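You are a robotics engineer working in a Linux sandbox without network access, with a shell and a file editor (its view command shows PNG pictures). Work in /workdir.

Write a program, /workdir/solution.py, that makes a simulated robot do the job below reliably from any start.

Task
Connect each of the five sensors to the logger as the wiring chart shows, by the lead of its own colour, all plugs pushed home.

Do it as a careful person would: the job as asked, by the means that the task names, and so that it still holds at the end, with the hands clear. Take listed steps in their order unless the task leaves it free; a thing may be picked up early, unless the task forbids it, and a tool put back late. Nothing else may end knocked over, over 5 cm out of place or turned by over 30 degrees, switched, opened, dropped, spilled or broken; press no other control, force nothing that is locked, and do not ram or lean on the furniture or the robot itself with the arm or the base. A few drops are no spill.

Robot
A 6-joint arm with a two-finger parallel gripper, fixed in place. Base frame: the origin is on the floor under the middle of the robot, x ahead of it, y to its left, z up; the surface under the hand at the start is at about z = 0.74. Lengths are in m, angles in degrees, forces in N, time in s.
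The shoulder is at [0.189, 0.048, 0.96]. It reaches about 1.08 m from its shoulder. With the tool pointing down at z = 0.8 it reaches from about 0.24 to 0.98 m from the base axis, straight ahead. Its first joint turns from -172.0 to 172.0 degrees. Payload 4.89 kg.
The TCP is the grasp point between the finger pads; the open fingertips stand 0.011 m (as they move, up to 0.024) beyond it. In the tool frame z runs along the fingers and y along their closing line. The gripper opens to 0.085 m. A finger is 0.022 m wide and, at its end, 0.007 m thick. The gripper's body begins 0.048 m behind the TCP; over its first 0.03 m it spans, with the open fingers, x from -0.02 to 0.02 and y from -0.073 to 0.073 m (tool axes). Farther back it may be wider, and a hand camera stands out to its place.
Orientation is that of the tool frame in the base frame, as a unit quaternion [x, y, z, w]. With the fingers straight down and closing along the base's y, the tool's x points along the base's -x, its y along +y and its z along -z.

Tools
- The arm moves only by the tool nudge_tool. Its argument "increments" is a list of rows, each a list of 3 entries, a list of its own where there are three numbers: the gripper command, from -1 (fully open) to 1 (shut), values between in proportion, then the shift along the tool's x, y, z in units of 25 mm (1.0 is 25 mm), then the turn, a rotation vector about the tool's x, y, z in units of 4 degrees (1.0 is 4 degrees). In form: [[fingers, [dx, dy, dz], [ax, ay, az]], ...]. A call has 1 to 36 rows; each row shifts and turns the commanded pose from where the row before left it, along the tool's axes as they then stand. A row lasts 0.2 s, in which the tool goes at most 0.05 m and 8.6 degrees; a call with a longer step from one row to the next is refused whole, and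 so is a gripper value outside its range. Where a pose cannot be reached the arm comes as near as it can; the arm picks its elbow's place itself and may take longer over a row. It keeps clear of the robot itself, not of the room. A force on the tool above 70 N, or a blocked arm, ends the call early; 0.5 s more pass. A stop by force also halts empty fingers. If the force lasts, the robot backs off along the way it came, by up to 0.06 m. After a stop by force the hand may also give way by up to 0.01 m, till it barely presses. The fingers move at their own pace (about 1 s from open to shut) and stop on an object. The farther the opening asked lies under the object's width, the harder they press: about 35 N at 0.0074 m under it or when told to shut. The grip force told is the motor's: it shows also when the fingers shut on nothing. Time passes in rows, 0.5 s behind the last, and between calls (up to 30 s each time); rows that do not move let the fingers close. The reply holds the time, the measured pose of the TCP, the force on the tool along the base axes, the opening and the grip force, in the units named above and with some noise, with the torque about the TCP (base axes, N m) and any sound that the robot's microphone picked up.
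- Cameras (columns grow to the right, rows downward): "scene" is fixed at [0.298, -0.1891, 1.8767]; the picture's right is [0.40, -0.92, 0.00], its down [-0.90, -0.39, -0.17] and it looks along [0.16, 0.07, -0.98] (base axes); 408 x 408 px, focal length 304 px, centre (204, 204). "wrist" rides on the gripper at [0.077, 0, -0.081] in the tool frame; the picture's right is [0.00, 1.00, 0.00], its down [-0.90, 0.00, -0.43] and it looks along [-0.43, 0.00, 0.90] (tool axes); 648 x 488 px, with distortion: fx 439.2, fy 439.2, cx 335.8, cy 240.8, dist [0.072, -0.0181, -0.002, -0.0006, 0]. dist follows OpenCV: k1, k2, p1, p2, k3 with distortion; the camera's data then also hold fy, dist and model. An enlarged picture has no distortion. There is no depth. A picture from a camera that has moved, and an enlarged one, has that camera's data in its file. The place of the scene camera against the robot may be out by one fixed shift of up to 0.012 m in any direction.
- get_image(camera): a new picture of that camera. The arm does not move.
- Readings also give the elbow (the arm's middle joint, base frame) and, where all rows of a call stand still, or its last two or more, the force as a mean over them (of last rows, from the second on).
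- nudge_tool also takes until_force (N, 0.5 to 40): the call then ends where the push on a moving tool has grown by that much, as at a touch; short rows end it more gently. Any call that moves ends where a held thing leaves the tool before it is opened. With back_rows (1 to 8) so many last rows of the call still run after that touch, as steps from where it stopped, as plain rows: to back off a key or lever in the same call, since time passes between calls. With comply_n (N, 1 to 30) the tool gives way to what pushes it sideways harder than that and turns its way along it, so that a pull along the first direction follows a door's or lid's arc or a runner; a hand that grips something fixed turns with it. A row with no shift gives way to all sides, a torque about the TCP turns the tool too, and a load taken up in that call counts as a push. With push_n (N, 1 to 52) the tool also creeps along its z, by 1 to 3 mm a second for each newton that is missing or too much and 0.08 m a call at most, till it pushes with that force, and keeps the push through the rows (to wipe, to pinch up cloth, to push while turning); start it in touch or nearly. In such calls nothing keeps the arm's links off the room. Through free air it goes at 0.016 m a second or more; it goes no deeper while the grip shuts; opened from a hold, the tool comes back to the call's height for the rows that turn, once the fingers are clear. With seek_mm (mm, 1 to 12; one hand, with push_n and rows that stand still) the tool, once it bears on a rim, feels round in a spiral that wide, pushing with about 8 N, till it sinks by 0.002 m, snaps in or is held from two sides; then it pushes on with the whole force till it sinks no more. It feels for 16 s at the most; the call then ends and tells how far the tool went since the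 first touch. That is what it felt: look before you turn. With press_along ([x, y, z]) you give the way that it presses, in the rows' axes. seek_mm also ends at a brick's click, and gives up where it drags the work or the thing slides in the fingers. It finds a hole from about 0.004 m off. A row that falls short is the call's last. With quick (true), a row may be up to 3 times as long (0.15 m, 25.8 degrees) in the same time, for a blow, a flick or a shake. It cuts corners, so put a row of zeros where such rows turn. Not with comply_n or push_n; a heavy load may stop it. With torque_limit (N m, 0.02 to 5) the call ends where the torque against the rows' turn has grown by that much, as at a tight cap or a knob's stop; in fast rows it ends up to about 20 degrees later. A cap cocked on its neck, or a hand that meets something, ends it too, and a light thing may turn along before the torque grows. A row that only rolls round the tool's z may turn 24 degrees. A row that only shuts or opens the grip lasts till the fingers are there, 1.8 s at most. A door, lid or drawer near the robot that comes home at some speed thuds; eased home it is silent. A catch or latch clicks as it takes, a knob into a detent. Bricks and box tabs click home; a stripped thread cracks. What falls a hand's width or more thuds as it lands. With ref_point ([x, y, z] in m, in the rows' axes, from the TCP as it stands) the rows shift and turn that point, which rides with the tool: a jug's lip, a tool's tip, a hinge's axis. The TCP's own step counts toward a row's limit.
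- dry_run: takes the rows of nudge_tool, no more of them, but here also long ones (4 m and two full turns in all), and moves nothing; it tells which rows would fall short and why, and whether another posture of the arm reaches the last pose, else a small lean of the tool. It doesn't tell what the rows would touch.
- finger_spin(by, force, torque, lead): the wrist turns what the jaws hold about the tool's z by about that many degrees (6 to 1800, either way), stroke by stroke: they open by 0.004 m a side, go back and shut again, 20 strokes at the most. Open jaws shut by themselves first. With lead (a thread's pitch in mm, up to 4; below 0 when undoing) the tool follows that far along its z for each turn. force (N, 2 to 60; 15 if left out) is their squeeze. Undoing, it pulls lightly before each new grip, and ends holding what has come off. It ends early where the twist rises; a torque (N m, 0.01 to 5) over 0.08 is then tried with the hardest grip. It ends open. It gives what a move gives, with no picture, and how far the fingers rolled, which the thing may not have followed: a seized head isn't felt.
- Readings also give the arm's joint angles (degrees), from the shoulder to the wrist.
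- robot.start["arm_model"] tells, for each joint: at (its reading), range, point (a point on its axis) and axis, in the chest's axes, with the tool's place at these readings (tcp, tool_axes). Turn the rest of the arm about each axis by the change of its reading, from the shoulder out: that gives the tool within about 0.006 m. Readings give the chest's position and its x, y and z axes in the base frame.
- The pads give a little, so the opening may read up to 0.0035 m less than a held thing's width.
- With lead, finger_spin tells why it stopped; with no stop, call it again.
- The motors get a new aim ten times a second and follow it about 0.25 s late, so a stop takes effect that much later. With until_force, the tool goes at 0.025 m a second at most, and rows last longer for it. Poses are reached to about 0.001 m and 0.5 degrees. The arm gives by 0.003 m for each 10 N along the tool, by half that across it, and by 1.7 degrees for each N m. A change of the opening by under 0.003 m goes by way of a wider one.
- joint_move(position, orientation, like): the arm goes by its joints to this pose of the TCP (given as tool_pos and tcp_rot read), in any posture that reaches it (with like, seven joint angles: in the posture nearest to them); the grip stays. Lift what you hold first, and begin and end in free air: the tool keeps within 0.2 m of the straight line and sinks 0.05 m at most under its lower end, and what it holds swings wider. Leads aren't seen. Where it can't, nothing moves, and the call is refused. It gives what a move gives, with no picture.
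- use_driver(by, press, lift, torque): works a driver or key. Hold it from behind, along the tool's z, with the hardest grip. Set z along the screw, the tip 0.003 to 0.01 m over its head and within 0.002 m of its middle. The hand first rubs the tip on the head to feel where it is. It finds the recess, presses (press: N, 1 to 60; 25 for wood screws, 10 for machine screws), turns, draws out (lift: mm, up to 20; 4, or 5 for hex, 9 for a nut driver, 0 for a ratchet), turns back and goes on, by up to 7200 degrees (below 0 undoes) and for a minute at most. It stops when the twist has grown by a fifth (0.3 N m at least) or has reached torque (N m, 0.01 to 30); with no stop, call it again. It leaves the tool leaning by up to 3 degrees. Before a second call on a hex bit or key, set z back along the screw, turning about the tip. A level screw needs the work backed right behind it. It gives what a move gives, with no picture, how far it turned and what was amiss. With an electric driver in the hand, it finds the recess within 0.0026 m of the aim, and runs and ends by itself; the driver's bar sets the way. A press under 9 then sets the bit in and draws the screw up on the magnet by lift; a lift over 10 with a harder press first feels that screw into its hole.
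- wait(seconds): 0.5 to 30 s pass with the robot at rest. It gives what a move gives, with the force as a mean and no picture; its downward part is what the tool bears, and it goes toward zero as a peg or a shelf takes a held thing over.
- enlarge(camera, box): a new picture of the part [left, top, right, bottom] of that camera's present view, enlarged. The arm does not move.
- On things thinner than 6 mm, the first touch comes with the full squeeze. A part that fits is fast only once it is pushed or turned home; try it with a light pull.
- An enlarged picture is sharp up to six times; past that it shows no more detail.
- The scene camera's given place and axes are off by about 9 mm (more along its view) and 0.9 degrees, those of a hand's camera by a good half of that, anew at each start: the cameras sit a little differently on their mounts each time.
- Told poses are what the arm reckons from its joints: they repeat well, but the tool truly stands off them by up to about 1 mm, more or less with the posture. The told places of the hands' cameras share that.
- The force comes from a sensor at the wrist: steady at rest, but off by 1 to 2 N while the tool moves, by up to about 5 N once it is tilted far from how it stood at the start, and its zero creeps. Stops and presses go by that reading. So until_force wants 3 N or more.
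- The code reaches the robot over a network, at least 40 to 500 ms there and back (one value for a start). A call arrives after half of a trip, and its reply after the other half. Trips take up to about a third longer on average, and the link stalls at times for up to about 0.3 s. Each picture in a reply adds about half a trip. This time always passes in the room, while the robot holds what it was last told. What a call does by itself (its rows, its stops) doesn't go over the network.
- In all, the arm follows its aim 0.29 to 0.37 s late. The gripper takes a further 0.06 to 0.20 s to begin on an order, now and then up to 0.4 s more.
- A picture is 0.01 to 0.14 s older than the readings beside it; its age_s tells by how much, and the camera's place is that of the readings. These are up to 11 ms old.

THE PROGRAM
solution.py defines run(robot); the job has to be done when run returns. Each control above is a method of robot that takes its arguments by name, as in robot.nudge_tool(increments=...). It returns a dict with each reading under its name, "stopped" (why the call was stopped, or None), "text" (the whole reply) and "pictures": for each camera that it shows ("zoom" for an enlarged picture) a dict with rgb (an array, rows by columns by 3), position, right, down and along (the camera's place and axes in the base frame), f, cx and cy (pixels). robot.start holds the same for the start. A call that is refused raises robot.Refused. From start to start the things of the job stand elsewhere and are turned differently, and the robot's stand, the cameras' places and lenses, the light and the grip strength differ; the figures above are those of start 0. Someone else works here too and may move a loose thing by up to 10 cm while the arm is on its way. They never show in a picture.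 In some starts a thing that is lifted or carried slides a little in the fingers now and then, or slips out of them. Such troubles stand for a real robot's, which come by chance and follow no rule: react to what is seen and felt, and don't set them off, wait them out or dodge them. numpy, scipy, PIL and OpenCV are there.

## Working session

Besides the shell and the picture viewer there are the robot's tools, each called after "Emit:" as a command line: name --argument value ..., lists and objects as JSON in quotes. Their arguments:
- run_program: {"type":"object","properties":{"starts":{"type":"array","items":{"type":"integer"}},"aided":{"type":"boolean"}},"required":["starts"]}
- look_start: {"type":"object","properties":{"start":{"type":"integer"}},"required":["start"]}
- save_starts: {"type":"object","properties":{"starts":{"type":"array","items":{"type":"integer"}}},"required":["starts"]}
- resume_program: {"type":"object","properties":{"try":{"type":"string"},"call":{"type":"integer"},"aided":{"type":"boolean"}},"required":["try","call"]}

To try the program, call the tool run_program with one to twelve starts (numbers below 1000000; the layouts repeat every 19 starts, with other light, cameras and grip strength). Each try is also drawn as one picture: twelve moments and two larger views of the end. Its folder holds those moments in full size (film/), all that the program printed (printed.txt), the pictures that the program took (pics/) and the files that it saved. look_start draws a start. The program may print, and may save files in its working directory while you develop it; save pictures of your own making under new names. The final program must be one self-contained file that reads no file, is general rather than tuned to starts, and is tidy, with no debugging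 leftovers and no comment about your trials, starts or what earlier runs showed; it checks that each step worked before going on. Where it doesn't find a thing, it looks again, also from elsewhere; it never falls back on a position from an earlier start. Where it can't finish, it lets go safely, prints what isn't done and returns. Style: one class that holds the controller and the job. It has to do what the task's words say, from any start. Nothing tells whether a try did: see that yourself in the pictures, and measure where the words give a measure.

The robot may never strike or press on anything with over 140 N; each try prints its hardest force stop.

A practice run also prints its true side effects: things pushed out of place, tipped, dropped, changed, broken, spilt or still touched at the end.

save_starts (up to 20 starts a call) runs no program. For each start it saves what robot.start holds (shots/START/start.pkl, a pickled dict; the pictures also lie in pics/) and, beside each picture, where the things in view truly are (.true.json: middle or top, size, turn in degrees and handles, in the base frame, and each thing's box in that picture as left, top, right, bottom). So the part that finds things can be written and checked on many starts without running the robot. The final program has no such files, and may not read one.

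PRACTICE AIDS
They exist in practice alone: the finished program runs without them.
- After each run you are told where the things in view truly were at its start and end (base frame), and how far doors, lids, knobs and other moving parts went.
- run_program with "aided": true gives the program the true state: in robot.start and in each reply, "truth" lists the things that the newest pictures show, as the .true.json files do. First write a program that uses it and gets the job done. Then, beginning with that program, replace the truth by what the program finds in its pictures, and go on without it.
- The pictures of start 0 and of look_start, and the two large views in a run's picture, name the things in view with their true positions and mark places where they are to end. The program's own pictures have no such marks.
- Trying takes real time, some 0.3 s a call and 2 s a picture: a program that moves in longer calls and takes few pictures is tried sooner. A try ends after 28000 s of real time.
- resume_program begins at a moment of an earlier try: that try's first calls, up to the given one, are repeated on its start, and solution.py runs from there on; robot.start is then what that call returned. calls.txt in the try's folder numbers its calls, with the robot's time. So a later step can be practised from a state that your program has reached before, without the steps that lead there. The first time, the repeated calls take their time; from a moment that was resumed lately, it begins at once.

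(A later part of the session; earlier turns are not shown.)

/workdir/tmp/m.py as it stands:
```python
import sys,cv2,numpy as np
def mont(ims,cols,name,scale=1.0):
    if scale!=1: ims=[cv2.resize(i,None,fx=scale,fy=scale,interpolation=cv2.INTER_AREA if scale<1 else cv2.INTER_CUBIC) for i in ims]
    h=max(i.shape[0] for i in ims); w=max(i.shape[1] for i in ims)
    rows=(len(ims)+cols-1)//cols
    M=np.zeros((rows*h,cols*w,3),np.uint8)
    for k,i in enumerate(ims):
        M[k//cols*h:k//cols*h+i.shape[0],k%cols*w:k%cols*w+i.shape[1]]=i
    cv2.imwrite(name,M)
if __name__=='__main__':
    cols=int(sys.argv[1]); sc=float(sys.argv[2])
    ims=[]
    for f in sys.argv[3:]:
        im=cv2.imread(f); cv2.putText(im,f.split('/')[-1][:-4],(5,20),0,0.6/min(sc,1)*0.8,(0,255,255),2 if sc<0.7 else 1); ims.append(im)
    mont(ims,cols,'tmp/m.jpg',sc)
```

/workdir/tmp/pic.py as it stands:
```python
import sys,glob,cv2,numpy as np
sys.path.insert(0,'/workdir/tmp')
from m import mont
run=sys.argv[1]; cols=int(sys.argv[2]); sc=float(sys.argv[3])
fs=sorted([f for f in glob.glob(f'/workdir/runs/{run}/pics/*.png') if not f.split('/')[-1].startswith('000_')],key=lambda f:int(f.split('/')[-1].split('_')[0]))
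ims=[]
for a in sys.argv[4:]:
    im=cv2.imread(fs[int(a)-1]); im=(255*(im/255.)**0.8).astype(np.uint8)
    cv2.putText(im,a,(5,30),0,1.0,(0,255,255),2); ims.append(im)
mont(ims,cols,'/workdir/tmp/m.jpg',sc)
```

Emit:
run_program --starts '[20,21,44,45,46,49,50,51,52,53,16,55]' --aided true

```text
start 20: the program ran to its end; ended at 861 s after 416 calls; force stops 0; side effects: none; picture: runs/016_start20/film.png
truly, at the start (base frame, m): red lead middle [0.506, 0.059, 0.743]; red plug middle [0.658, 0.063, 0.747], turned -97.0 degrees; red plug middle [0.645, 0.021, 0.747], turned -94.0 degrees; blue lead middle [0.496, -0.689, 0.744]; blue plug middle [0.638, -0.634, 0.747], turned -74.0 degrees; blue plug middle [0.639, -0.68, 0.747], turned -72.0 degrees; yellow lead middle [0.387, 0.073, 0.744]; yellow plug middle [0.533, 0.102, 0.747], turned -90.0 degrees; yellow plug middle [0.535, 0.057, 0.747], turned -87.0 degrees; green lead middle [0.596, -0.654, 0.743]; green plug middle [0.735, -0.7, 0.747], turned -113.0 degrees; green plug middle [0.717, -0.74, 0.747], turned -114.0 degrees; orange lead middle [0.522, -0.532, 0.743]; orange plug middle [0.669, -0.514, 0.747], turned -92.0 degrees; orange plug middle [0.668, -0.558, 0.747], turned -92.0 degrees; wiring chart middle [0.79, -0.268, 0.873], turned -99.0 degrees
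truly, at the end (base frame, m): red lead middle [0.38, -0.18, 0.775]; red plug middle [0.473, -0.032, 0.788], turned -89.0 degrees; red plug middle [0.474, -0.333, 0.788], turned 89.0 degrees; blue lead middle [0.363, -0.187, 0.772]; blue plug middle [0.474, -0.077, 0.788], turned -89.0 degrees; blue plug middle [0.474, -0.294, 0.788], turned -91.0 degrees; yellow lead middle [0.377, -0.266, 0.771]; yellow plug middle [0.474, -0.12, 0.788], turned -89.0 degrees; yellow plug middle [0.474, -0.412, 0.788], turned 89.0 degrees; green lead middle [0.376, -0.306, 0.777]; green plug middle [0.473, -0.164, 0.789], turned -89.0 degrees; green plug middle [0.474, -0.452, 0.788], turned 111.0 degrees; orange lead middle [0.347, -0.288, 0.759]; orange plug middle [0.474, -0.373, 0.788], turned -90.0 degrees; orange plug middle [0.474, -0.208, 0.788], turned -90.0 degrees; wiring chart middle [0.79, -0.268, 0.873], turned -99.0 degrees
[] troubles 0 tugs 2

start 21: the program ran to its end; ended at 892 s after 432 calls; force stops 0; side effects: none; picture: runs/016_start21/film.png
truly, at the start (base frame, m): red lead middle [0.665, 0.223, 0.743]; red plug middle [0.815, 0.227, 0.747], turned -101.0 degrees; red plug middle [0.807, 0.185, 0.747], turned -94.0 degrees; blue lead middle [0.815, -0.466, 0.746]; blue plug middle [0.92, -0.365, 0.747], turned -52.0 degrees; blue plug middle [0.947, -0.4, 0.747], turned -52.0 degrees; yellow lead middle [0.582, 0.253, 0.743]; yellow plug middle [0.7, 0.333, 0.747], turned -75.0 degrees; yellow plug middle [0.741, 0.266, 0.748], turned -72.0 degrees; green lead middle [0.714, -0.522, 0.744]; green plug middle [0.856, -0.537, 0.747], turned -105.0 degrees; green plug middle [0.854, -0.582, 0.747], turned -106.0 degrees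; orange lead middle [0.69, -0.453, 0.744]; orange plug middle [0.839, -0.43, 0.747], turned -89.0 degrees; orange plug middle [0.834, -0.474, 0.747], turned -94.0 degrees
truly, at the end (base frame, m): red lead middle [0.584, -0.036, 0.77]; red plug middle [0.674, -0.184, 0.788], turned -90.0 degrees; red plug middle [0.674, 0.117, 0.788], turned -89.0 degrees; blue lead middle [0.563, -0.037, 0.772]; blue plug middle [0.674, -0.144, 0.788], turned 90.0 degrees; yellow lead middle [0.572, -0.111, 0.767]; yellow plug middle [0.674, 0.03, 0.788], turned -90.0 degrees; yellow plug middle [0.674, -0.263, 0.788], turned 90.0 degrees; green lead middle [0.583, -0.149, 0.782]; green plug middle [0.673, -0.014, 0.789], turned -90.0 degrees; green plug middle [0.673, -0.301, 0.788], turned -94.0 degrees; orange lead middle [0.547, -0.132, 0.766]; orange plug middle [0.674, -0.223, 0.788], turned -90.0 degrees; orange plug middle [0.674, -0.058, 0.788], turned -90.0 degrees; wiring chart middle [0.921, -0.074, 0.873], turned -95.0 degrees
[] troubles 0 tugs 3

start 44: the program ran to its end; ended at 885 s after 431 calls; force stops 0; side effects: none; picture: runs/016_start44/film.png
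truly, at the start (base frame, m): red lead middle [0.457, 0.213, 0.743]; red plug middle [0.605, 0.22, 0.747], turned -96.0 degrees; red plug middle [0.601, 0.176, 0.747], turned -96.0 degrees; blue lead middle [0.699, -0.406, 0.743]; blue plug middle [0.853, -0.418, 0.747], turned -104.0 degrees; blue plug middle [0.832, -0.458, 0.747], turned -100.0 degrees; yellow lead middle [0.472, 0.405, 0.743]; yellow plug middle [0.613, 0.361, 0.747], turned -116.0 degrees; yellow plug middle [0.594, 0.322, 0.747], turned -116.0 degrees; green lead middle [0.637, -0.59, 0.743]; green plug middle [0.785, -0.58, 0.747], turned -94.0 degrees; green plug middle [0.781, -0.624, 0.747], turned -94.0 degrees; orange lead middle [0.615, -0.38, 0.744]; orange plug middle [0.761, -0.368, 0.747], turned -97.0 degrees; orange plug middle [0.761, -0.408, 0.747], turned -94.0 degrees; wiring chart middle [0.852, -0.12, 0.873], turned -94.0 degrees
truly, at the end (base frame, m): red lead middle [0.481, -0.033, 0.77]; red plug middle [0.574, 0.118, 0.788], turned -90.0 degrees; red plug middle [0.574, -0.184, 0.788], turned 90.0 degrees; blue lead middle [0.468, -0.042, 0.774]; blue plug middle [0.574, 0.074, 0.788], turned -90.0 degrees; blue plug middle [0.574, -0.144, 0.788], turned -90.0 degrees; yellow lead middle [0.47, -0.115, 0.767]; yellow plug middle [0.574, -0.263, 0.788], turned -90.0 degrees; yellow plug middle [0.574, 0.03, 0.788], turned -90.0 degrees; green lead middle [0.459, -0.145, 0.772]; green plug middle [0.574, -0.302, 0.788], turned -90.0 degrees; green plug middle [0.574, -0.014, 0.788], turned -90.0 degrees; orange lead middle [0.444, -0.152, 0.765]; orange plug middle [0.574, -0.223, 0.788], turned -90.0 degrees; orange plug middle [0.574, -0.058, 0.788], turned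 -90.0 degrees; wiring chart middle [0.852, -0.12, 0.873], turned -94.0 degrees
[] troubles 0 tugs 2

start 45: the program ran to its end; ended at 853 s after 384 calls; force stops 0; side effects: none; picture: runs/016_start45/film.png
truly, at the start (base frame, m): red lead middle [0.579, 0.108, 0.767]; red plug middle [0.703, 0.175, 0.747], turned -76.0 degrees; red plug middle [0.713, 0.132, 0.747], turned -76.0 degrees; blue lead middle [0.445, -0.507, 0.743]; blue plug middle [0.591, -0.533, 0.747], turned -109.0 degrees; blue plug middle [0.577, -0.573, 0.747], turned -109.0 degrees; yellow lead middle [0.436, 0.194, 0.743]; yellow plug middle [0.567, 0.265, 0.747], turned -70.0 degrees; yellow plug middle [0.582, 0.223, 0.747], turned -70.0 degrees; green lead middle [0.556, -0.586, 0.743]; green plug middle [0.697, -0.541, 0.747], turned -81.0 degrees; green plug middle [0.704, -0.584, 0.747], turned -81.0 degrees; orange lead middle [0.695, -0.406, 0.77]; orange plug middle [0.673, -0.322, 0.747], turned -85.0 degrees; orange plug middle [0.673, -0.364, 0.747], turned -84.0 degrees
truly, at the end (base frame, m): red lead middle [0.426, -0.086, 0.771]; red plug middle [0.523, -0.233, 0.787], turned -90.0 degrees; blue lead middle [0.394, -0.102, 0.771]; blue plug middle [0.523, -0.194, 0.787], turned -90.0 degrees; yellow lead middle [0.41, -0.153, 0.767]; yellow plug middle [0.523, -0.313, 0.787], turned -91.0 degrees; yellow plug middle [0.524, -0.02, 0.788], turned -90.0 degrees; green lead middle [0.425, -0.207, 0.778]; green plug middle [0.524, -0.064, 0.788], turned 90.0 degrees; green plug middle [0.524, -0.352, 0.788], turned -90.0 degrees; orange lead middle [0.438, -0.179, 0.77]; orange plug middle [0.523, -0.108, 0.787], turned -88.0 degrees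; orange plug middle [0.524, -0.273, 0.788], turned -89.0 degrees; wiring chart middle [0.872, -0.245, 0.873], turned -92.0 degrees
[] troubles 0 tugs 0

start 46: the program ran to its end; ended at 803 s after 373 calls; force stops 0; side effects: none; picture: runs/016_start46/film.png
truly, at the start (base frame, m): red lead middle [0.522, 0.153, 0.743]; red plug middle [0.669, 0.172, 0.747], turned -91.0 degrees; red plug middle [0.668, 0.128, 0.747], turned -91.0 degrees; blue lead middle [0.643, -0.612, 0.743]; blue plug middle [0.763, -0.525, 0.747], turned -62.0 degrees; blue plug middle [0.783, -0.563, 0.747], turned -62.0 degrees; yellow lead middle [0.629, 0.207, 0.743]; yellow plug middle [0.772, 0.225, 0.747], turned -82.0 degrees; yellow plug middle [0.778, 0.182, 0.747], turned -82.0 degrees; green lead middle [0.415, -0.627, 0.743]; green plug middle [0.561, -0.655, 0.747], turned -110.0 degrees; green plug middle [0.545, -0.697, 0.747], turned -110.0 degrees; orange lead middle [0.516, -0.528, 0.743]; orange plug middle [0.636, -0.442, 0.747], turned -63.0 degrees; orange plug middle [0.656, -0.481, 0.747], turned -63.0 degrees
truly, at the end (base frame, m): red lead middle [0.426, -0.082, 0.763]; red plug middle [0.524, -0.233, 0.788], turned -90.0 degrees; red plug middle [0.524, 0.068, 0.788], turned -90.0 degrees; blue lead middle [0.403, -0.089, 0.77]; blue plug middle [0.524, -0.194, 0.788], turned -90.0 degrees; blue plug middle [0.524, 0.024, 0.788], turned -90.0 degrees; yellow lead middle [0.423, -0.165, 0.765]; yellow plug middle [0.524, -0.313, 0.788], turned -90.0 degrees; yellow plug middle [0.524, -0.02, 0.788], turned -90.0 degrees; green lead middle [0.433, -0.205, 0.775]; green plug middle [0.524, -0.064, 0.788], turned -90.0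 degrees; green plug middle [0.524, -0.352, 0.788], turned -91.0 degrees; orange lead middle [0.398, -0.184, 0.767]; orange plug middle [0.524, -0.108, 0.788], turned 91.0 degrees; orange plug middle [0.524, -0.273, 0.788], turned -90.0 degrees; wiring chart middle [0.794, -0.117, 0.873], turned -88.0 degrees
[] troubles 0 tugs 0

start 49: the program ran to its end; ended at 862 s after 374 calls; force stops 0; side effects: none; picture: runs/016_start49/film.png
truly, at the start (base frame, m): red lead middle [0.619, 0.223, 0.743]; red plug middle [0.767, 0.228, 0.747], turned -96.0 degrees; red plug middle [0.762, 0.184, 0.747], turned -96.0 degrees; blue lead middle [0.617, -0.397, 0.744]; blue plug middle [0.757, -0.449, 0.747], turned -125.0 degrees; blue plug middle [0.731, -0.484, 0.747], turned -125.0 degrees; yellow lead middle [0.565, 0.371, 0.743]; yellow plug middle [0.709, 0.334, 0.747], turned -113.0 degrees; yellow plug middle [0.692, 0.294, 0.747], turned -113.0 degrees; green lead middle [0.551, -0.495, 0.743]; green plug middle [0.688, -0.549, 0.747], turned -120.0 degrees; green plug middle [0.666, -0.587, 0.747], turned -120.0 degrees; orange lead middle [0.471, -0.393, 0.743]; orange plug middle [0.619, -0.392, 0.747], turned -98.0 degrees; orange plug middle [0.613, -0.436, 0.747], turned -98.0 degrees
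truly, at the end (base frame, m): red lead middle [0.43, -0.035, 0.777]; red plug middle [0.524, 0.117, 0.788], turned -88.0 degrees; red plug middle [0.524, -0.183, 0.788], turned -90.0 degrees; blue lead middle [0.414, -0.037, 0.767]; blue plug middle [0.524, 0.074, 0.788], turned 90.0 degrees; blue plug middle [0.524, -0.144, 0.788], turned -90.0 degrees; yellow lead middle [0.402, -0.103, 0.774]; yellow plug middle [0.524, -0.263, 0.788], turned -90.0 degrees; yellow plug middle [0.524, 0.03, 0.788], turned -90.0 degrees; green lead middle [0.424, -0.157, 0.777]; green plug middle [0.524, -0.014, 0.788], turned 90.0 degrees; green plug middle [0.523, -0.302, 0.788], turned -90.0 degrees; orange lead middle [0.396, -0.135, 0.77]; orange plug middle [0.524, -0.058, 0.788], turned 89.0 degrees; orange plug middle [0.524, -0.223, 0.787], turned -90.0 degrees; wiring chart middle [0.841, -0.091, 0.873], turned -82.0 degrees
[] troubles 0 tugs 0

start 50: the program ran to its end; ended at 837 s after 404 calls; force stops 0; side effects: none; picture: runs/016_start50/film.png
truly, at the start (base frame, m): red lead middle [0.739, 0.193, 0.743]; red plug middle [0.884, 0.162, 0.747], turned -110.0 degrees; red plug middle [0.868, 0.121, 0.747], turned -110.0 degrees; blue lead middle [0.552, -0.58, 0.744]; blue plug middle [0.685, -0.513, 0.747], turned -67.0 degrees; blue plug middle [0.701, -0.57, 0.748], turned -78.0 degrees; yellow lead middle [0.573, 0.298, 0.743]; yellow plug middle [0.721, 0.305, 0.747], turned -96.0 degrees; yellow plug middle [0.716, 0.261, 0.747], turned -96.0 degrees; green lead middle [0.696, -0.563, 0.743]; green plug middle [0.844, -0.58, 0.747], turned -106.0 degrees; green plug middle [0.832, -0.621, 0.747], turned -104.0 degrees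; orange lead middle [0.63, -0.419, 0.743]; orange plug middle [0.775, -0.449, 0.747], turned -110.0 degrees; orange plug middle [0.76, -0.491, 0.747], turned -110.0 degrees
truly, at the end (base frame, m): red lead middle [0.531, -0.083, 0.77]; red plug middle [0.624, 0.068, 0.788], turned -89.0 degrees; red plug middle [0.624, -0.233, 0.788], turned 90.0 degrees; blue lead middle [0.504, -0.086, 0.768]; blue plug middle [0.624, -0.194, 0.788], turned -90.0 degrees; blue plug middle [0.624, 0.024, 0.788], turned -90.0 degrees; yellow lead middle [0.529, -0.165, 0.773]; yellow plug middle [0.624, -0.02, 0.788], turned -89.0 degrees; yellow plug middle [0.624, -0.312, 0.788], turned 32.0 degrees; green lead middle [0.526, -0.206, 0.779]; green plug middle [0.623, -0.064, 0.789], turned -89.0 degrees; green plug middle [0.623, -0.352, 0.789], turned 166.0 degrees; orange lead middle [0.498, -0.19, 0.759]; orange plug middle [0.624, -0.273, 0.788], turned -90.0 degrees; orange plug middle [0.624, -0.108, 0.788], turned -90.0 degrees; wiring chart middle [0.905, -0.158, 0.873], turned -86.0 degrees
[] troubles 0 tugs 1

start 51: the program ran to its end; ended at 858 s after 376 calls; force stops 0; side effects: none; picture: runs/016_start51/film.png
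truly, at the start (base frame, m): red lead middle [0.467, 0.278, 0.743]; red plug middle [0.615, 0.271, 0.747], turned -101.0 degrees; red plug middle [0.606, 0.228, 0.747], turned -101.0 degrees; blue lead middle [0.548, -0.459, 0.743]; blue plug middle [0.692, -0.423, 0.747], turned -84.0 degrees; blue plug middle [0.696, -0.467, 0.747], turned -84.0 degrees; yellow lead middle [0.454, 0.429, 0.743]; yellow plug middle [0.596, 0.387, 0.747], turned -115.0 degrees; yellow plug middle [0.578, 0.347, 0.747], turned -115.0 degrees; green lead middle [0.588, -0.604, 0.743]; green plug middle [0.718, -0.532, 0.747], turned -70.0 degrees; green plug middle [0.733, -0.573, 0.747], turned -70.0 degrees; orange lead middle [0.474, -0.394, 0.743]; orange plug middle [0.606, -0.326, 0.747], turned -71.0 degrees; orange plug middle [0.62, -0.368, 0.747], turned -71.0 degrees; wiring chart middle [0.823, -0.128, 0.873], turned -82.0 degrees
truly, at the end (base frame, m): red lead middle [0.381, 0.017, 0.769]; red plug middle [0.474, 0.168, 0.788], turned -90.0 degrees; red plug middle [0.474, -0.133, 0.788], turned 90.0 degrees; blue lead middle [0.351, 0.007, 0.768]; blue plug middle [0.474, -0.094, 0.788], turned -90.0 degrees; blue plug middle [0.474, 0.124, 0.788], turned -89.0 degrees; yellow lead middle [0.369, -0.065, 0.772]; yellow plug middle [0.474, -0.213, 0.788], turned -90.0 degrees; yellow plug middle [0.474, 0.08, 0.788], turned -90.0 degrees; green lead middle [0.375, -0.107, 0.779]; green plug middle [0.473, 0.036, 0.789], turned 90.0 degrees; green plug middle [0.474, -0.252, 0.788], turned -90.0 degrees; orange lead middle [0.365, -0.058, 0.766]; orange plug middle [0.474, -0.008, 0.788], turned -90.0 degrees; orange plug middle [0.474, -0.173, 0.788], turned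 -90.0 degrees; wiring chart middle [0.823, -0.128, 0.873], turned -82.0 degrees
[] troubles 0 tugs 0

start 52: the program ran to its end; ended at 840 s after 381 calls; force stops 0; side effects: none; picture: runs/016_start52/film.png
truly, at the start (base frame, m): red lead middle [0.535, 0.175, 0.743]; red plug middle [0.686, 0.158, 0.747], turned -121.0 degrees; red plug middle [0.663, 0.12, 0.747], turned -121.0 degrees; blue lead middle [0.366, -0.537, 0.743]; blue plug middle [0.51, -0.503, 0.747], turned -85.0 degrees; blue plug middle [0.514, -0.547, 0.747], turned -85.0 degrees; yellow lead middle [0.407, 0.281, 0.743]; yellow plug middle [0.552, 0.246, 0.747], turned -112.0 degrees; yellow plug middle [0.535, 0.205, 0.747], turned -112.0 degrees; green lead middle [0.492, -0.67, 0.743]; green plug middle [0.624, -0.602, 0.747], turned -71.0 degrees; green plug middle [0.638, -0.644, 0.747], turned -71.0 degrees; orange lead middle [0.539, -0.467, 0.743]; orange plug middle [0.663, -0.405, 0.747], turned -56.0 degrees; orange plug middle [0.688, -0.442, 0.747], turned -56.0 degrees; wiring chart middle [0.75, -0.137, 0.873], turned -83.0 degrees
truly, at the end (base frame, m): red lead middle [0.375, -0.084, 0.767]; red plug middle [0.474, -0.233, 0.788], turned -90.0 degrees; red plug middle [0.473, 0.068, 0.788], turned -89.0 degrees; blue lead middle [0.354, -0.087, 0.768]; blue plug middle [0.474, -0.194, 0.788], turned -90.0 degrees; blue plug middle [0.473, 0.024, 0.788], turned -90.0 degrees; yellow lead middle [0.357, -0.151, 0.77]; yellow plug middle [0.474, -0.312, 0.788], turned -90.0 degrees; yellow plug middle [0.474, -0.02, 0.788], turned -90.0 degrees; green lead middle [0.373, -0.208, 0.78]; green plug middle [0.473, -0.064, 0.789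], turned 91.0 degrees; green plug middle [0.473, -0.352, 0.789], turned -90.0 degrees; orange lead middle [0.349, -0.18, 0.765]; orange plug middle [0.474, -0.108, 0.788], turned 90.0 degrees; orange plug middle [0.474, -0.273, 0.788], turned -90.0 degrees; wiring chart middle [0.75, -0.137, 0.873], turned -83.0 degrees
[] troubles 0 tugs 0

start 53: the program ran to its end; ended at 840 s after 445 calls; force stops 0; side effects: none; picture: runs/016_start53/film.png
truly, at the start (base frame, m): red lead middle [0.568, 0.167, 0.743]; red plug middle [0.702, 0.195, 0.747], turned -68.0 degrees; red plug middle [0.718, 0.154, 0.747], turned -69.0 degrees; blue lead middle [0.613, -0.43, 0.743]; blue plug middle [0.762, -0.46, 0.747], turned -124.0 degrees; blue plug middle [0.737, -0.496, 0.747], turned -124.0 degrees; yellow lead middle [0.443, 0.292, 0.743]; yellow plug middle [0.584, 0.338, 0.747], turned -80.0 degrees; yellow plug middle [0.591, 0.295, 0.747], turned -80.0 degrees; green lead middle [0.596, -0.578, 0.743]; green plug middle [0.74, -0.543, 0.747], turned -85.0 degrees; green plug middle [0.744, -0.587, 0.747], turned -85.0 degrees; orange lead middle [0.462, -0.358, 0.743]; orange plug middle [0.612, -0.354, 0.747], turned -103.0 degrees; orange plug middle [0.602, -0.397, 0.747], turned -103.0 degrees; wiring chart middle [0.718, -0.097, 0.873], turned -85.0 degrees
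truly, at the end (base frame, m): red lead middle [0.568, 0.167, 0.743]; red plug middle [0.702, 0.195, 0.747], turned -68.0 degrees; red plug middle [0.718, 0.154, 0.747], turned -69.0 degrees; blue lead middle [0.368, -0.039, 0.769]; blue plug middle [0.474, 0.074, 0.788], turned -90.0 degrees; blue plug middle [0.474, -0.144, 0.788], turned -90.0 degrees; yellow lead middle [0.353, -0.102, 0.765]; yellow plug middle [0.474, -0.263, 0.788], turned -90.0 degrees; yellow plug middle [0.474, 0.03, 0.788], turned -90.0 degrees; green lead middle [0.372, -0.159, 0.78]; green plug middle [0.473, -0.014, 0.789], turned 91.0 degrees; green plug middle [0.473, -0.302, 0.789], turned -90.0 degrees; orange lead middle [0.357, -0.104, 0.762]; orange plug middle [0.473, -0.223, 0.788], turned -90.0 degrees; orange plug middle [0.474, -0.058, 0.788], turned -90.0 degrees; wiring chart middle [0.718, -0.097, 0.873], turned -85.0 degrees
['the red lead is not in its sensor', 'the red lead is not in port 2'] troubles 40 tugs 0

start 16: the program ran to its end; ended at 812 s after 384 calls; force stops 0; side effects: none; picture: runs/016_start16/film.png
truly, at the start (base frame, m): red lead middle [0.667, 0.308, 0.744]; red plug middle [0.803, 0.25, 0.747], turned -122.0 degrees; red plug middle [0.784, 0.217, 0.747], turned -124.0 degrees; blue lead middle [0.491, -0.396, 0.743]; blue plug middle [0.636, -0.364, 0.747], turned -86.0 degrees; blue plug middle [0.639, -0.408, 0.747], turned -86.0 degrees; yellow lead middle [0.689, 0.314, 0.744]; yellow plug middle [0.819, 0.386, 0.747], turned -70.0 degrees; yellow plug middle [0.834, 0.345, 0.747], turned -70.0 degrees; green lead middle [0.586, -0.651, 0.743]; green plug middle [0.71, -0.57, 0.747], turned -65.0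 degrees; green plug middle [0.728, -0.61, 0.747], turned -66.0 degrees; orange lead middle [0.568, -0.364, 0.743]; orange plug middle [0.711, -0.352, 0.747], turned -84.0 degrees; orange plug middle [0.716, -0.396, 0.747], turned -84.0 degrees; wiring chart middle [0.917, -0.166, 0.873], turned -75.0 degrees
truly, at the end (base frame, m): red lead middle [0.462, 0.019, 0.773]; red plug middle [0.574, -0.134, 0.788], turned -90.0 degrees; red plug middle [0.574, 0.168, 0.788], turned -90.0 degrees; blue lead middle [0.454, 0.011, 0.765]; blue plug middle [0.574, -0.094, 0.788], turned -90.0 degrees; blue plug middle [0.574, 0.124, 0.788], turned -90.0 degrees; yellow lead middle [0.458, -0.061, 0.777]; yellow plug middle [0.573, -0.213, 0.787], turned -90.0 degrees; yellow plug middle [0.574, 0.08, 0.788], turned -90.0 degrees; green lead middle [0.475, -0.108, 0.774]; green plug middle [0.573, 0.035, 0.789], turned 89.0 degrees; green plug middle [0.574, -0.252, 0.788], turned -90.0 degrees; orange lead middle [0.45, -0.082, 0.766]; orange plug middle [0.574, -0.008, 0.788], turned 90.0 degrees; orange plug middle [0.573, -0.173, 0.787], turned -90.0 degrees; wiring chart middle [0.917, -0.166, 0.873], turned -75.0 degrees
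[] troubles 0 tugs 0

start 55: the program ran to its end; ended at 905 s after 379 calls; force stops 0; side effects: none; picture: runs/016_start55/film.png
truly, at the start (base frame, m): red lead middle [0.566, 0.178, 0.743]; red plug middle [0.709, 0.186, 0.747], turned -95.0 degrees; red plug middle [0.714, 0.144, 0.747], turned -93.0 degrees; blue lead middle [0.587, -0.483, 0.743]; blue plug middle [0.727, -0.522, 0.747], turned -116.0 degrees; blue plug middle [0.714, -0.565, 0.747], turned -114.0 degrees; yellow lead middle [0.587, 0.24, 0.744]; yellow plug middle [0.722, 0.305, 0.747], turned -72.0 degrees; yellow plug middle [0.732, 0.263, 0.747], turned -76.0 degrees; green lead middle [0.457, -0.737, 0.743]; green plug middle [0.581, -0.656, 0.747], turned -66.0 degrees; green plug middle [0.599, -0.697, 0.747], turned -66.0 degrees; orange lead middle [0.478, -0.375, 0.744]; orange plug middle [0.608, -0.447, 0.747], turned -128.0 degrees; orange plug middle [0.583, -0.481, 0.747], turned -124.0 degrees
truly, at the end (base frame, m): red lead middle [0.426, -0.081, 0.779]; red plug middle [0.524, 0.068, 0.788], turned -90.0 degrees; red plug middle [0.524, -0.233, 0.788], turned 90.0 degrees; blue lead middle [0.406, -0.087, 0.763]; blue plug middle [0.524, -0.194, 0.788], turned -90.0 degrees; blue plug middle [0.524, 0.024, 0.788], turned -90.0 degrees; yellow lead middle [0.426, -0.166, 0.775]; yellow plug middle [0.524, -0.02, 0.788], turned -90.0 degrees; yellow plug middle [0.524, -0.313, 0.788], turned 89.0 degrees; green lead middle [0.421, -0.209, 0.769]; green plug middle [0.524, -0.352, 0.788], turned -91.0 degrees; green plug middle [0.524, -0.064, 0.788], turned -90.0 degrees; orange lead middle [0.397, -0.191, 0.759]; orange plug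 middle [0.524, -0.273, 0.788], turned -90.0 degrees; orange plug middle [0.524, -0.108, 0.788], turned -90.0 degrees; wiring chart middle [0.828, -0.165, 0.873], turned -95.0 degrees
[] troubles 0 tugs 0
```

```bash
cd /workdir; cp -r src tmp/src_v4; cd tmp; python3 dg.py ../runs/016_start53 | cut -c1-220 | head -24; grep -n "connect_one_end \[red" ../runs/016_start53/log.txt | head -3; awk '/connect_one_end \[red/{c++} c==1||c==2' ../runs/016_start53/log.txt | cut -c1-300 | head -30
```

```text
#35 t49 orange p17(0.608,-0.353)h-14 grip c1.3 LAY (0.548,-0.487) SEEK *snap * IN
#72 t134 orange p21(0.475,-0.421)h-16 grip c1.3 IN
#103 t199 red !! there is no free way for the arm.
#106 t205 red !! there is no free way for the arm.
#109 t209 red !! there is no free way for the arm.
#112 t214 red !! there is no free way for the arm.
#115 t218 red !! there is no free way for the arm.
#118 t222 red !! there is no free way for the arm.
#121 t227 red !! there is no free way for the arm.
#124 t231 red !! there is no free way for the arm.
#127 t235 red !! there is no free way for the arm.
#130 t239 red !! there is no free way for the arm.
#133 t243 blue p35(0.733,-0.494)h-34 grip c1.3 LAY (0.428,-0.487) IN
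#168 t324 blue p39(0.344,-0.404)h-95 grip c1.2 IN
#200 t392 yellow p43(0.587,0.295)h11 grip c1.4 LAY (0.551,0.313) IN
#236 t473 yellow p47(0.503,0.269)h23 grip c1.4 IN
#269 t546 green p51(0.741,-0.587)h6 grip c1.3 LAY (0.638,-0.487) IN
#305 t624 green p55(0.608,-0.432)h-11 grip c1.3 IN
#338 t696 inspect or:-0.4 ye:-0.2 gr:-0.5 bl:-0.2 3:-0.2 4:-0.1 5:-0.4 1:-0.5
#342 t701 red !! there is no free way for the arm.
#345 t706 red !! there is no free way for the arm.
#348 t711 red !! there is no free way for the arm.
#351 t714 red !! there is no free way for the arm.
#354 t718 red !! there is no free way for the arm.
139:> connect_one_end [red] 
145:> connect_one_end [red] 
151:> connect_one_end [red] 
> connect_one_end [red] 
    #104 nudge_tool 10  t 201.9 [0.6079 0.1748 1.0634] F [ 0.26  0.69 -0.49] op 0.0853 0.1 
    #105 get_image pic24
< search [red] = [{colour=red place=[0.6997 0.1936 0.7478] heading=20.36 pitch=0.304 score=0.8721}, {colour=red place=[0.7158 0.1526 0.7478] heading=20.93 pitch=0.6679 score=0.8278}] (1.4s)
PRINT Trouble: there is no free way for the arm.
    #106 nudge_tool 2  t 204.6 [0.608  0.1745 1.0734] F [1.  0.3 0. ] op 0.0299 0 
> connect_one_end [red] 
    #107 nudge_tool 3  t 206 [0.6073 0.1743 1.0635] F [ 1.    0.04 -0.19] op 0.0853 0 
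    #108 get_image pic25
< search [red] = [{colour=red place=[0.6997 0.1938 0.7477] heading=20.96 pitch=0.01792 score=0.8744}, {colour=red place=[0.7159 0.1525 0.7476] heading=20.21 pitch=0.1032 score=0.8216}] (1.0s)
PRINT Trouble: there is no free way for the arm.
    #109 nudge_tool 2  t 209.1 [0.6075 0.1744 1.0737] F [ 0.1  1.  -1.4] op 0.0296 0.1 
```

```bash
cd /workdir/tmp; cat hv.py | head -50; cat replay.py | head -60; sed -n 1,140p ../src/p3_setup.py
```

```text
"""hv.py RUN picnums : survey + plans on recorded pictures"""
from inh import *
def pic_calls(r): return [k for k,(n,_,_) in enumerate(r.calls) if n in('get_image','enlarge')]
def seated_at(j,rep):
    j.seated={}
    for name,s in j.sockets.items():
        for t in things(rep):
            if t['name'].endswith('plug') and np.linalg.norm(np.array(t['centre'])-s.place+[0.016,0,0])<0.006:
                j.seated[name]=m.solid(s.place + m.corners((-0.046, -0.008, -0.008), (0, 0.008, 0.008)) @ s.axes.T)
def feet(im,v,h,col):
    ax=m.tool_axes(h.angles); tip=m.fingertip(h.opening)
    for s in(1,-1):
        c=np.array([(-.011,s*h.opening/2,tip),(.011,s*h.opening/2,tip),(.011,s*(h.opening/2+.007),tip),(-.011,s*(h.opening/2+.007),tip)])
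        cv2.polylines(im,[(m.project(v,h.place+c@ax.T+0.005*m.UP)*16).astype(np.int32)],True,col,1,cv2.LINE_AA,4)
def prep(run):
    j,r=job_of(run); fresh=m.Wiring(r)
    for k,v in vars(fresh).items():
        if not hasattr(j,k): setattr(j,k,v)
    j.start_map(); return j,r
if __name__=='__main__':
    j,r=prep(sys.argv[1]); P=pic_calls(r); ims=[]
    import time
    for a in sys.argv[2:]:
        k=P[int(a)-1]; at(j,r,k); seated_at(j,r.calls[k][2]); j.map[:]=m.UNSEEN; j.tried=[]
        t=time.time(); v=j.enter(j.look()); j.survey(v); t1=time.time()-t
        im=bgr(np.clip(v.rgb,0,1)**0.8)
        for pts,col in((j.cables,(255,255,255)),(j.lumps[::3],(0,0,0))):
            for q in m.project(v,pts):
                if 0<=q[0]<648 and 0<=q[1]<488: im[int(q[1]),int(q[0])]=col
        for p in j.plugs:
            cv2.polylines(im,[m.project(v,j.trace(p)*[1,1,0]+[0,0,j.table+.003]).astype(np.int32)],False,(0,0,0),1)
            g=j.plan_grip(p); s=f'{a} {p.colour} {p.score:.2f} '
            if g: feet(im,v,g,(0,255,0)); s+=f'grip op {g.opening:.4f} rise {g.rise} cost {g.cost:.1f}'
            else:
                try:
                    h=j.best_hold(p)
                    if h is None: raise m.Trouble('none')
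                    feet(im,v,h,(255,0,255)); s+=f'hold {h.colour} r {h.radius} op {h.opening:.4f} cost {h.cost:.1f} ang {h.angles.round()}'
                    j.hold=h; j.aim=h.place; mv,end=j.moves_into_the_open(0.045)[0]; s+=f' move {mv}'
                    cv2.arrowedLine(im,*[tuple(m.project(v,x).astype(int).tolist()) for x in (h.end,end)],(255,0,255),1)
                except m.Trouble as e: s+=str(e)
            print(s)
        cv2.putText(im,a,(5,30),0,1.0,(0,255,255),2); ims.append(im[:380,80:560] if v.eye[2]<1.0 else im)
    print('survey s',round(t1,2)); mont(ims,3,'m.jpg')
import pickle,glob,cv2,numpy as np,re
class Refused(Exception): pass
class End(Exception): pass
def load(run):
    calls=pickle.load(open(run+'/rec.pkl','rb'))
    files=sorted(glob.glob(run+'/pics/*.png'),key=lambda f:(int(re.search(r'(\d+)_\w+.png',f).group(1)),f))
    k=0
    for name,kw,rep in calls:
        for cam in sorted(rep['pictures']):
            assert files[k].endswith(cam+'.png'),(files[k],cam)
            rep['pictures'][cam]['file']=files[k]; k+=1
    return calls
def fill(rep):
    rep=dict(rep); rep['pictures']={c:dict(p,rgb=cv2.imread(p['file'])[...,::-1].copy()) for c,p in rep['pictures'].items()}; return rep
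class Replay:
    """gives back the recorded replies in order; moves are matched loosely"""
    Refused=Refused
    def __init__(s,run):
        s.calls=load(run); s.start=fill(s.calls[0][2]); s.k=0; s.pics=0
    def __getattr__(s,name):
        def call(**kw):
            s.k+=1
            if s.k>=len(s.calls): raise End('end of record')
            if s.calls[s.k][0]!=name: raise End(f'call {s.k}: {name} but recorded {s.calls[s.k][0]}')
            s.pics+=name in('get_image','enlarge')
            return fill(s.calls[s.k][2])
        return call
def module(parts,extra=''):
    import types
    m=types.ModuleType('sol'); src=''.join(open(f).read() for f in parts)+extra
    open('/workdir/tmp/_sol.py','w').write(src)
    exec(compile(src,'/workdir/tmp/_sol.py','exec'),m.__dict__); return m

    # ---------------------------------------------------------------- the sensors, the logger and the chart

    def find_sensors(self, view):
        """The places of five coloured blocks that stand in a row, in the order of COLOURS."""
        step = 0.002
        grid = plane_grid(np.r_[view.eye[:2], self.table + 0.06], [1, 0, 0], [0, 1, 0], 0.7, 0.7, step)
        labels = colour_labels(sample(view.rgb, project(view, grid)))
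        blocks = []
        for index in range(len(COLOURS)):
            thick = cv2.morphologyEx((labels == index).astype(np.uint8), cv2.MORPH_OPEN, disc(0.008 / step))
            _, _, stats, middles = cv2.connectedComponentsWithStats(thick)
            blocks.append([grid[round(y), round(x)] for (x, y), stat in zip(middles[1:], stats[1:])
                           if 0.0005 < stat[4] * step ** 2 < 0.0026 and max(stat[2:4]) * step < 0.075])
        best, least = None, 0.008
        for places in map(np.array, itertools.product(*blocks)):
            along = np.linalg.svd(places - places.mean(0))[2][0]
            ranks = np.argsort(np.argsort(places @ along)) - 2
            error = np.linalg.norm(places - places.mean(0) - SENSOR_PITCH * ranks[:, None] * along, axis=1).mean()
            if error < least:
                best, least = places, error
        return best

    def device(self, holes, shapes):
        """A device, given its row of sockets; they face the robot."""
        middle = holes.mean(0)
        along = np.linalg.svd(holes - middle)[2][0]
        back = unit(np.cross(along, UP))
        heading = heading_of(back * np.sign(back @ (middle - self.shoulder)))
        axes = turn(heading)
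        return SimpleNamespace(holes=holes, middle=middle, heading=heading, axes=axes, shapes=shapes,
                               solids=[solid(middle + corners(*shape) @ axes.T) for shape in shapes])

    @staticmethod
    def hole_map(view, middle, axes, half_height, half_width, step):
        """A piece of a device's face, and how much each place on it looks like a socket's dark hole."""
        grid = plane_grid(middle, -axes[:, 2], -axes[:, 1], half_height, half_width, step)
        pixels = project(view, grid)
        light = np.log(sample(view.rgb, pixels).max(-1) + 0.05)
        inner = cv2.GaussianBlur(light, (0, 0), 0.0012 / step)
        rim = np.min([ndimage.shift(inner, 0.0062 / step * np.array([np.cos(a), np.sin(a)]), order=0, mode="nearest")
                      for a in np.radians(np.arange(0, 360, 45))], axis=0)
        seen = cv2.erode(sample(view.clear, pixels, False), disc(0.005 / step))
        return grid, light, np.maximum(rim - inner, 0) * seen

    def find_hole(self, view, guess, axes, reach):
        """The point of the face where a hole shows within `reach` of the guess, or None."""
        step = 0.0002
        grid, light, score = self.hole_map(view, guess, axes, reach + 0.008, reach + 0.008, step)
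        score[np.linalg.norm(grid - guess, axis=-1) > reach] = 0
        if score.max() < 0.3:
            return None
        point = grid[np.unravel_index(score.argmax(), score.shape)]
        for _ in range(3):
            off = np.linalg.norm(grid - point, axis=-1)
            dark, bright = np.median(light[off < 0.002]), np.median(light[(off > 0.0045) & (off < 0.006)])
            weight = np.clip((bright - light) / max(bright - dark, 0.1) * 2 - 0.5, 0, 1) * (off < 0.0048)
            point = np.tensordot(weight, grid, 2) / (weight.sum() + 1e-9)
        return point if 0.0024 < np.sqrt(weight.sum() / np.pi) * step < 0.0043 else None

    def find_row(self, view, device, reach):
        """Where the view shows the device's five holes, up to `reach` along the row from where expected."""
        step = 0.001
        grid, _, score = self.hole_map(view, device.middle, device.axes, 0.03, reach + 0.11, step)
        score = cv2.dilate(np.minimum(score, 0.6), disc(0.002 / step))
        spread = device.holes - device.middle
        scales = np.linspace(0.86, 1.18, 17)
        totals = np.array([cv2.GaussianBlur(sum(ndimage.shift(score, (0, tooth), order=0) for tooth in
                                                scale * spread @ device.axes[:, 1] / step), (0, 0), 1.5)
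                           for scale in scales])
        totals[:, np.abs((grid - device.middle) @ device.axes[:, 1]) > reach] = 0
        if totals.max() < 1.3:
            return [None] * 5
        scale, row, column = np.unravel_index(totals.argmax(), totals.shape)
        return [self.find_hole(view, guess, device.axes, 0.004) for guess in grid[row, column] + scales[scale] * spread]

    def locate_devices(self):
        """Find the sensors and, in line with them, the logger, to within a centimetre."""
        self.follow([(np.r_[self.aim[:2], max(self.aim[2], self.table + 0.36)], self.angles)], rest=0)
        spots = [np.array([x, y, self.table]) for x in (0.6, 0.7, 0.45) for y in (-0.08, -0.35, 0.2)]
        for view in self.views_from((spot, 0.52, (0, 0, 0), -3) for spot in spots):
            blocks = self.find_sensors(view)
            if blocks is None:
                continue
            rough = self.device(blocks, SENSOR_SOLIDS)
            ranks = np.argsort(np.argsort(blocks @ rough.axes[:, 1])) - 2
            middle = np.r_[(rough.middle - 0.014 * rough.axes[:, 0])[:2], self.table + SOCKET_HEIGHT]
            left = rough.axes[:, 1]
            sensors = self.device(middle + SENSOR_PITCH * ranks[:, None] * left, SENSOR_SOLIDS)
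            for side in (-1, 1):
                centre = middle + 0.25 * side * left
                logger = self.device(centre - PORT_PITCH * np.arange(-2, 3)[:, None] * left, LOGGER_SOLIDS)
                for front in self.views_from([((middle + centre) / 2, 0.38, (sensors.heading, 12, 0), 2)]):
                    ports = self.find_row(front, logger, 0.06)
                    offsets = [port - hole for port, hole in zip(ports, logger.holes) if port is not None]
                    if len(offsets) >= 4:
                        moved = np.mean(offsets, 0) @ left * left
                        self.devices = [sensors, self.device(logger.holes + moved, LOGGER_SOLIDS)]
                        return
        raise Trouble("the sensors and the logger were not found")

    def feel_table(self):
        """Touch a bare place in front of the devices, to learn the height of the table."""
        spots = self.spot(-0.1, np.array([0.0, 0.06, -0.06, 0.12, -0.12]))
        for view in self.views_from([(spots[0], 0.3, (self.devices[0].heading, 0, 0))]):
            patches = [plane_grid(spot, [1, 0, 0], [0, 1, 0], 0.03, 0.04, 0.002) for spot in spots]
            taken = [np.sum(colour_labels(sample(view.rgb, project(view, patch))) != BARE) for patch in patches]
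            self.opening = GRIP_OPENING
            self.travel(spots[np.argmin(taken)] + 0.07 * UP, self.angles)
            touched = not self.shift(-0.035 * UP, speed=0.025, until_force=4) \
                or not self.shift(-0.03 * UP, speed=0.008, until_force=4)
            height = self.aim[2] - fingertip(GRIP_OPENING)
            self.shift(0.08 * UP)
            if touched:
                rise = (height - self.table) * UP
                self.devices = [self.device(device.holes + rise, device.shapes) for device in self.devices]
                self.table = height
                return
        raise Trouble("the table was not felt")

    def adjust(self, views, sightings):
        """Fit the ten holes and the camera's seat on the hand to all sightings (view, hole, pixel)."""
        which_view, which_hole, pixels = map(np.array, zip(*sightings))
        guess = np.vstack([device.holes for device in self.devices])

        def errors(values):
            holes = values[6:].reshape(-1, 3)
            shown = np.array([project(self.mounted(view, values[:6]), holes) for view in views])
            return np.r_[(shown[which_view, which_hole] - pixels).ravel() / 0.4,
                         values[:3] / 0.005, values[3:6] / 0.01, (holes - guess).ravel() / 0.03,
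                         (holes[:, 2].mean() - self.table - SOCKET_HEIGHT) / 0.0004]

        fit = optimize.least_squares(errors, np.r_[self.mount, guess.ravel()], loss="soft_l1", x_scale=0.001)
        self.mount = fit.x[:6]
        misses = np.linalg.norm(errors(fit.x)[:2 * len(pixels)].reshape(-1, 2), axis=1) * 0.4
        counts = np.bincount(which_hole[misses < 2], minlength=10).reshape(2, 5)
        devices = []
        for device, holes, seen in zip(self.devices, fit.x[6:].reshape(2, 5, 3), counts):
            if np.sum(seen >= 3) < 3:
                return False
```

```bash
cd /workdir/tmp; sed -n 140,260p ../src/p3_setup.py; python3 pic.py 016_start53 1 1.0 24
```

```text
                return False
            ranks = np.argsort(np.argsort(device.holes @ device.axes[:, 1]))
            line = np.polyfit(ranks[seen >= 3], holes[seen >= 3], 1)
            devices.append(self.device(ranks[:, None] * line[0] + line[1], device.shapes))
        self.devices = devices
        return np.median(misses) < 1.0

    def measure_sockets(self):
        """Look at the sockets from many sides: that tells both their places and the camera's own."""
        sensors, logger = self.devices
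        views, sightings = [], []
        for extra in (0, 12, -12):
            stances = ((sensors, 0.22, -32, 20, 0), (sensors, 0.24, 25, 8, -10), (sensors, 0.3, 0, 22, 8),
                       (logger, 0.24, -30, 8, 10), (logger, 0.2, 0, 24, -6), (logger, 0.22, 38, 18, 0))
            for view in self.views_from((device.middle, distance, (device.heading + yaw + extra, pitch, roll), 2)
                                        for device, distance, yaw, pitch, roll in stances):
                points = self.find_row(view, sensors, 0.019) + self.find_row(view, logger, 0.019)
                sightings += [(len(views), index, project(view, point))
                              for index, point in enumerate(points) if point is not None]
                views.append(view)
            if len(views) >= 5 and len(sightings) >= 25 and self.adjust(views, sightings):
                numbers = self.port_numbers(views)
                if numbers:
                    for names, device in zip((COLOURS, numbers), self.devices):
                        self.sockets.update({name: SimpleNamespace(place=hole, heading=device.heading, axes=device.axes)
                                             for name, hole in zip(names, device.holes)})
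                    return
        raise Trouble("the sockets could not be measured")

    def port_numbers(self, views):
        """The numbers printed over the logger's ports."""
        logger = self.devices[1]
        spots = logger.holes + 0.023 * UP
        for view in sorted(views, key=lambda view: -unit(logger.middle - view.eye) @ logger.axes[:, 0]):
            grids = [plane_grid(spot, -UP, -logger.axes[:, 1], 0.012, 0.012, 0.0004) for spot in spots]
            numbers = read_digits([sample(view.rgb, project(view, grid)).mean(-1) for grid in grids])
            if numbers:
                return numbers
        return None

    def on_chart(self, pose, places):
        """Base-frame points of (left, up) places on a chart that stands at (x, y, heading)."""
        x, y, heading = (np.asarray(value)[..., None] for value in pose)
        left, up = np.moveaxis(np.asarray(places, float), -1, 0)
        back, rise = up * np.sin(np.radians(CHART_LEAN)), up * np.cos(np.radians(CHART_LEAN))
        cos, sin = np.cos(np.radians(heading)), np.sin(np.radians(heading))
        return np.stack(np.broadcast_arrays(x + back * cos - left * sin, y + back * sin + left * cos,
                                            self.table + rise), -1)

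    def find_chart(self, view):
        """The pose (x, y, heading) at which the chart's print lies best on the picture, or None."""
        bright = np.percentile(view.rgb.min(2), 85)
        coloured = (colour_labels(view.rgb) >= 0) & (view.rgb.max(2) > 0.45 * bright)
        dark = (view.rgb.max(2) < 0.45 * bright) & (view.clear > 0)
        paper = (view.rgb.min(2) > 0.6 * bright) & ~coloured
        rows = np.array(CHART_ROWS)
        (label_in, label_out), (box_out, box_in) = CHART_LABEL, CHART_BOX
        marks = [(coloured, itertools.product((label_in + 0.003, label_out - 0.003), np.r_[rows - 0.01, rows + 0.01])),
                 (coloured, itertools.product((-0.09, -0.02, 0.05), rows)),
                 (dark, itertools.product((box_out + 0.004, box_in - 0.004), np.r_[rows - 0.01, rows + 0.01])),
                 (paper, itertools.product((label_out + 0.005, label_in - 0.005, box_in + 0.005, box_out - 0.005),
                                           np.r_[rows - 0.009, rows + 0.009])),
                 (paper, itertools.product(np.linspace(-0.16, 0.19, 12), (rows[-1] - 0.02, rows[-1] - 0.05)))]
        marks = [(mask.astype(np.float32), np.array(list(places))) for mask, places in marks]
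        start = np.mean([device.middle for device in self.devices], 0) + 0.2 * self.devices[0].axes[:, 0]
        best, span = np.r_[start[:2], self.devices[0].heading], np.array([0.2, 0.3, 28.0])
        for count, blur in ((41, 4.0), (15, 2.0), (11, 1.0), (9, 0.7)):
            poses = np.stack(np.meshgrid(*np.linspace(best - span, best + span, count).T)).reshape(3, count, -1)
            soft = [(cv2.GaussianBlur(mask, (0, 0), blur), places) for mask, places in marks]
            score = np.array([np.mean([sample(mask, project(view, self.on_chart(batch, places))).mean(-1)
                                       for mask, places in soft], 0) for batch in poses.transpose(1, 0, 2)])
            best = poses.reshape(3, -1)[:, score.argmax()]
            span = span * 4 / (count - 1)
        return best if score.max() > 0.55 else None

    def read_chart(self):
        """Find the chart and read from it the port of each colour."""
        heading = self.devices[0].heading
        target = np.mean([device.middle for device in self.devices], 0) + 0.26 * self.devices[0].axes[:, 0] + 0.1 * UP
        for yaw, pitch, distance in ((0, 22, 0.5), (0, 26, 0.42), (-15, 22, 0.46), (15, 18, 0.55), (0, 10, 0.55)):
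            for view in self.views_from([(target, distance, (heading + yaw, pitch, 0), -6)]):
                pose = self.find_chart(view)
                if pose is None:
                    continue
                target = self.on_chart(pose, [(0.0, CHART_ROWS[2])])[0]
                self.stand_chart(pose)
                wiring = self.read_rows(view, pose)
                if wiring:
                    return wiring
        raise Trouble("the wiring chart could not be read")

    def stand_chart(self, pose):
        half = CHART_WIDTH / 2
        sheet = self.on_chart(pose, list(itertools.product((-half, half), (0, CHART_LENGTH))))
        back = turn(pose[2])[:, 0]
        foot = np.vstack([sheet[::2], sheet[::2] + CHART_DEPTH * back])
        self.chart = SimpleNamespace(pose=pose, solids=[solid(np.vstack([sheet, sheet + 0.012 * back])),
                                                        solid(np.vstack([foot, foot + 0.005 * UP]))])

    def read_rows(self, view, pose):
        """For each colour the number in the box at which its line ends, or None if any is unclear."""
        def pixels(left, up, half_width, half_height):
            places = plane_grid(np.array([left, up]), [0, -1], [-1, 0], half_height, half_width, 0.0005)
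            return project(view, self.on_chart(pose, places.reshape(-1, 2)).reshape(places.shape[:2] + (3,)))

        boxes = [pixels(np.mean(CHART_BOX), row, 0.018, 0.0135) for row in CHART_ROWS]
        if min(sample(view.clear, box, False).mean() for box in boxes) < 0.98:
            return None
        numbers = read_digits([sample(view.rgb, box).mean(-1) for box in boxes])
        ends = [colour_labels(sample(view.rgb, pixels(CHART_BOX[1] + 0.01, row, 0.006, 0.006))) for row in CHART_ROWS]
        votes = np.array([np.bincount(end[end >= 0], minlength=5) for end in ends])
        if not numbers or votes.max(1).min() < 40 or len(set(votes.argmax(1))) < 5:
            return None
        return {COLOURS[colour]: number for colour, number in zip(votes.argmax(1), numbers)}
```

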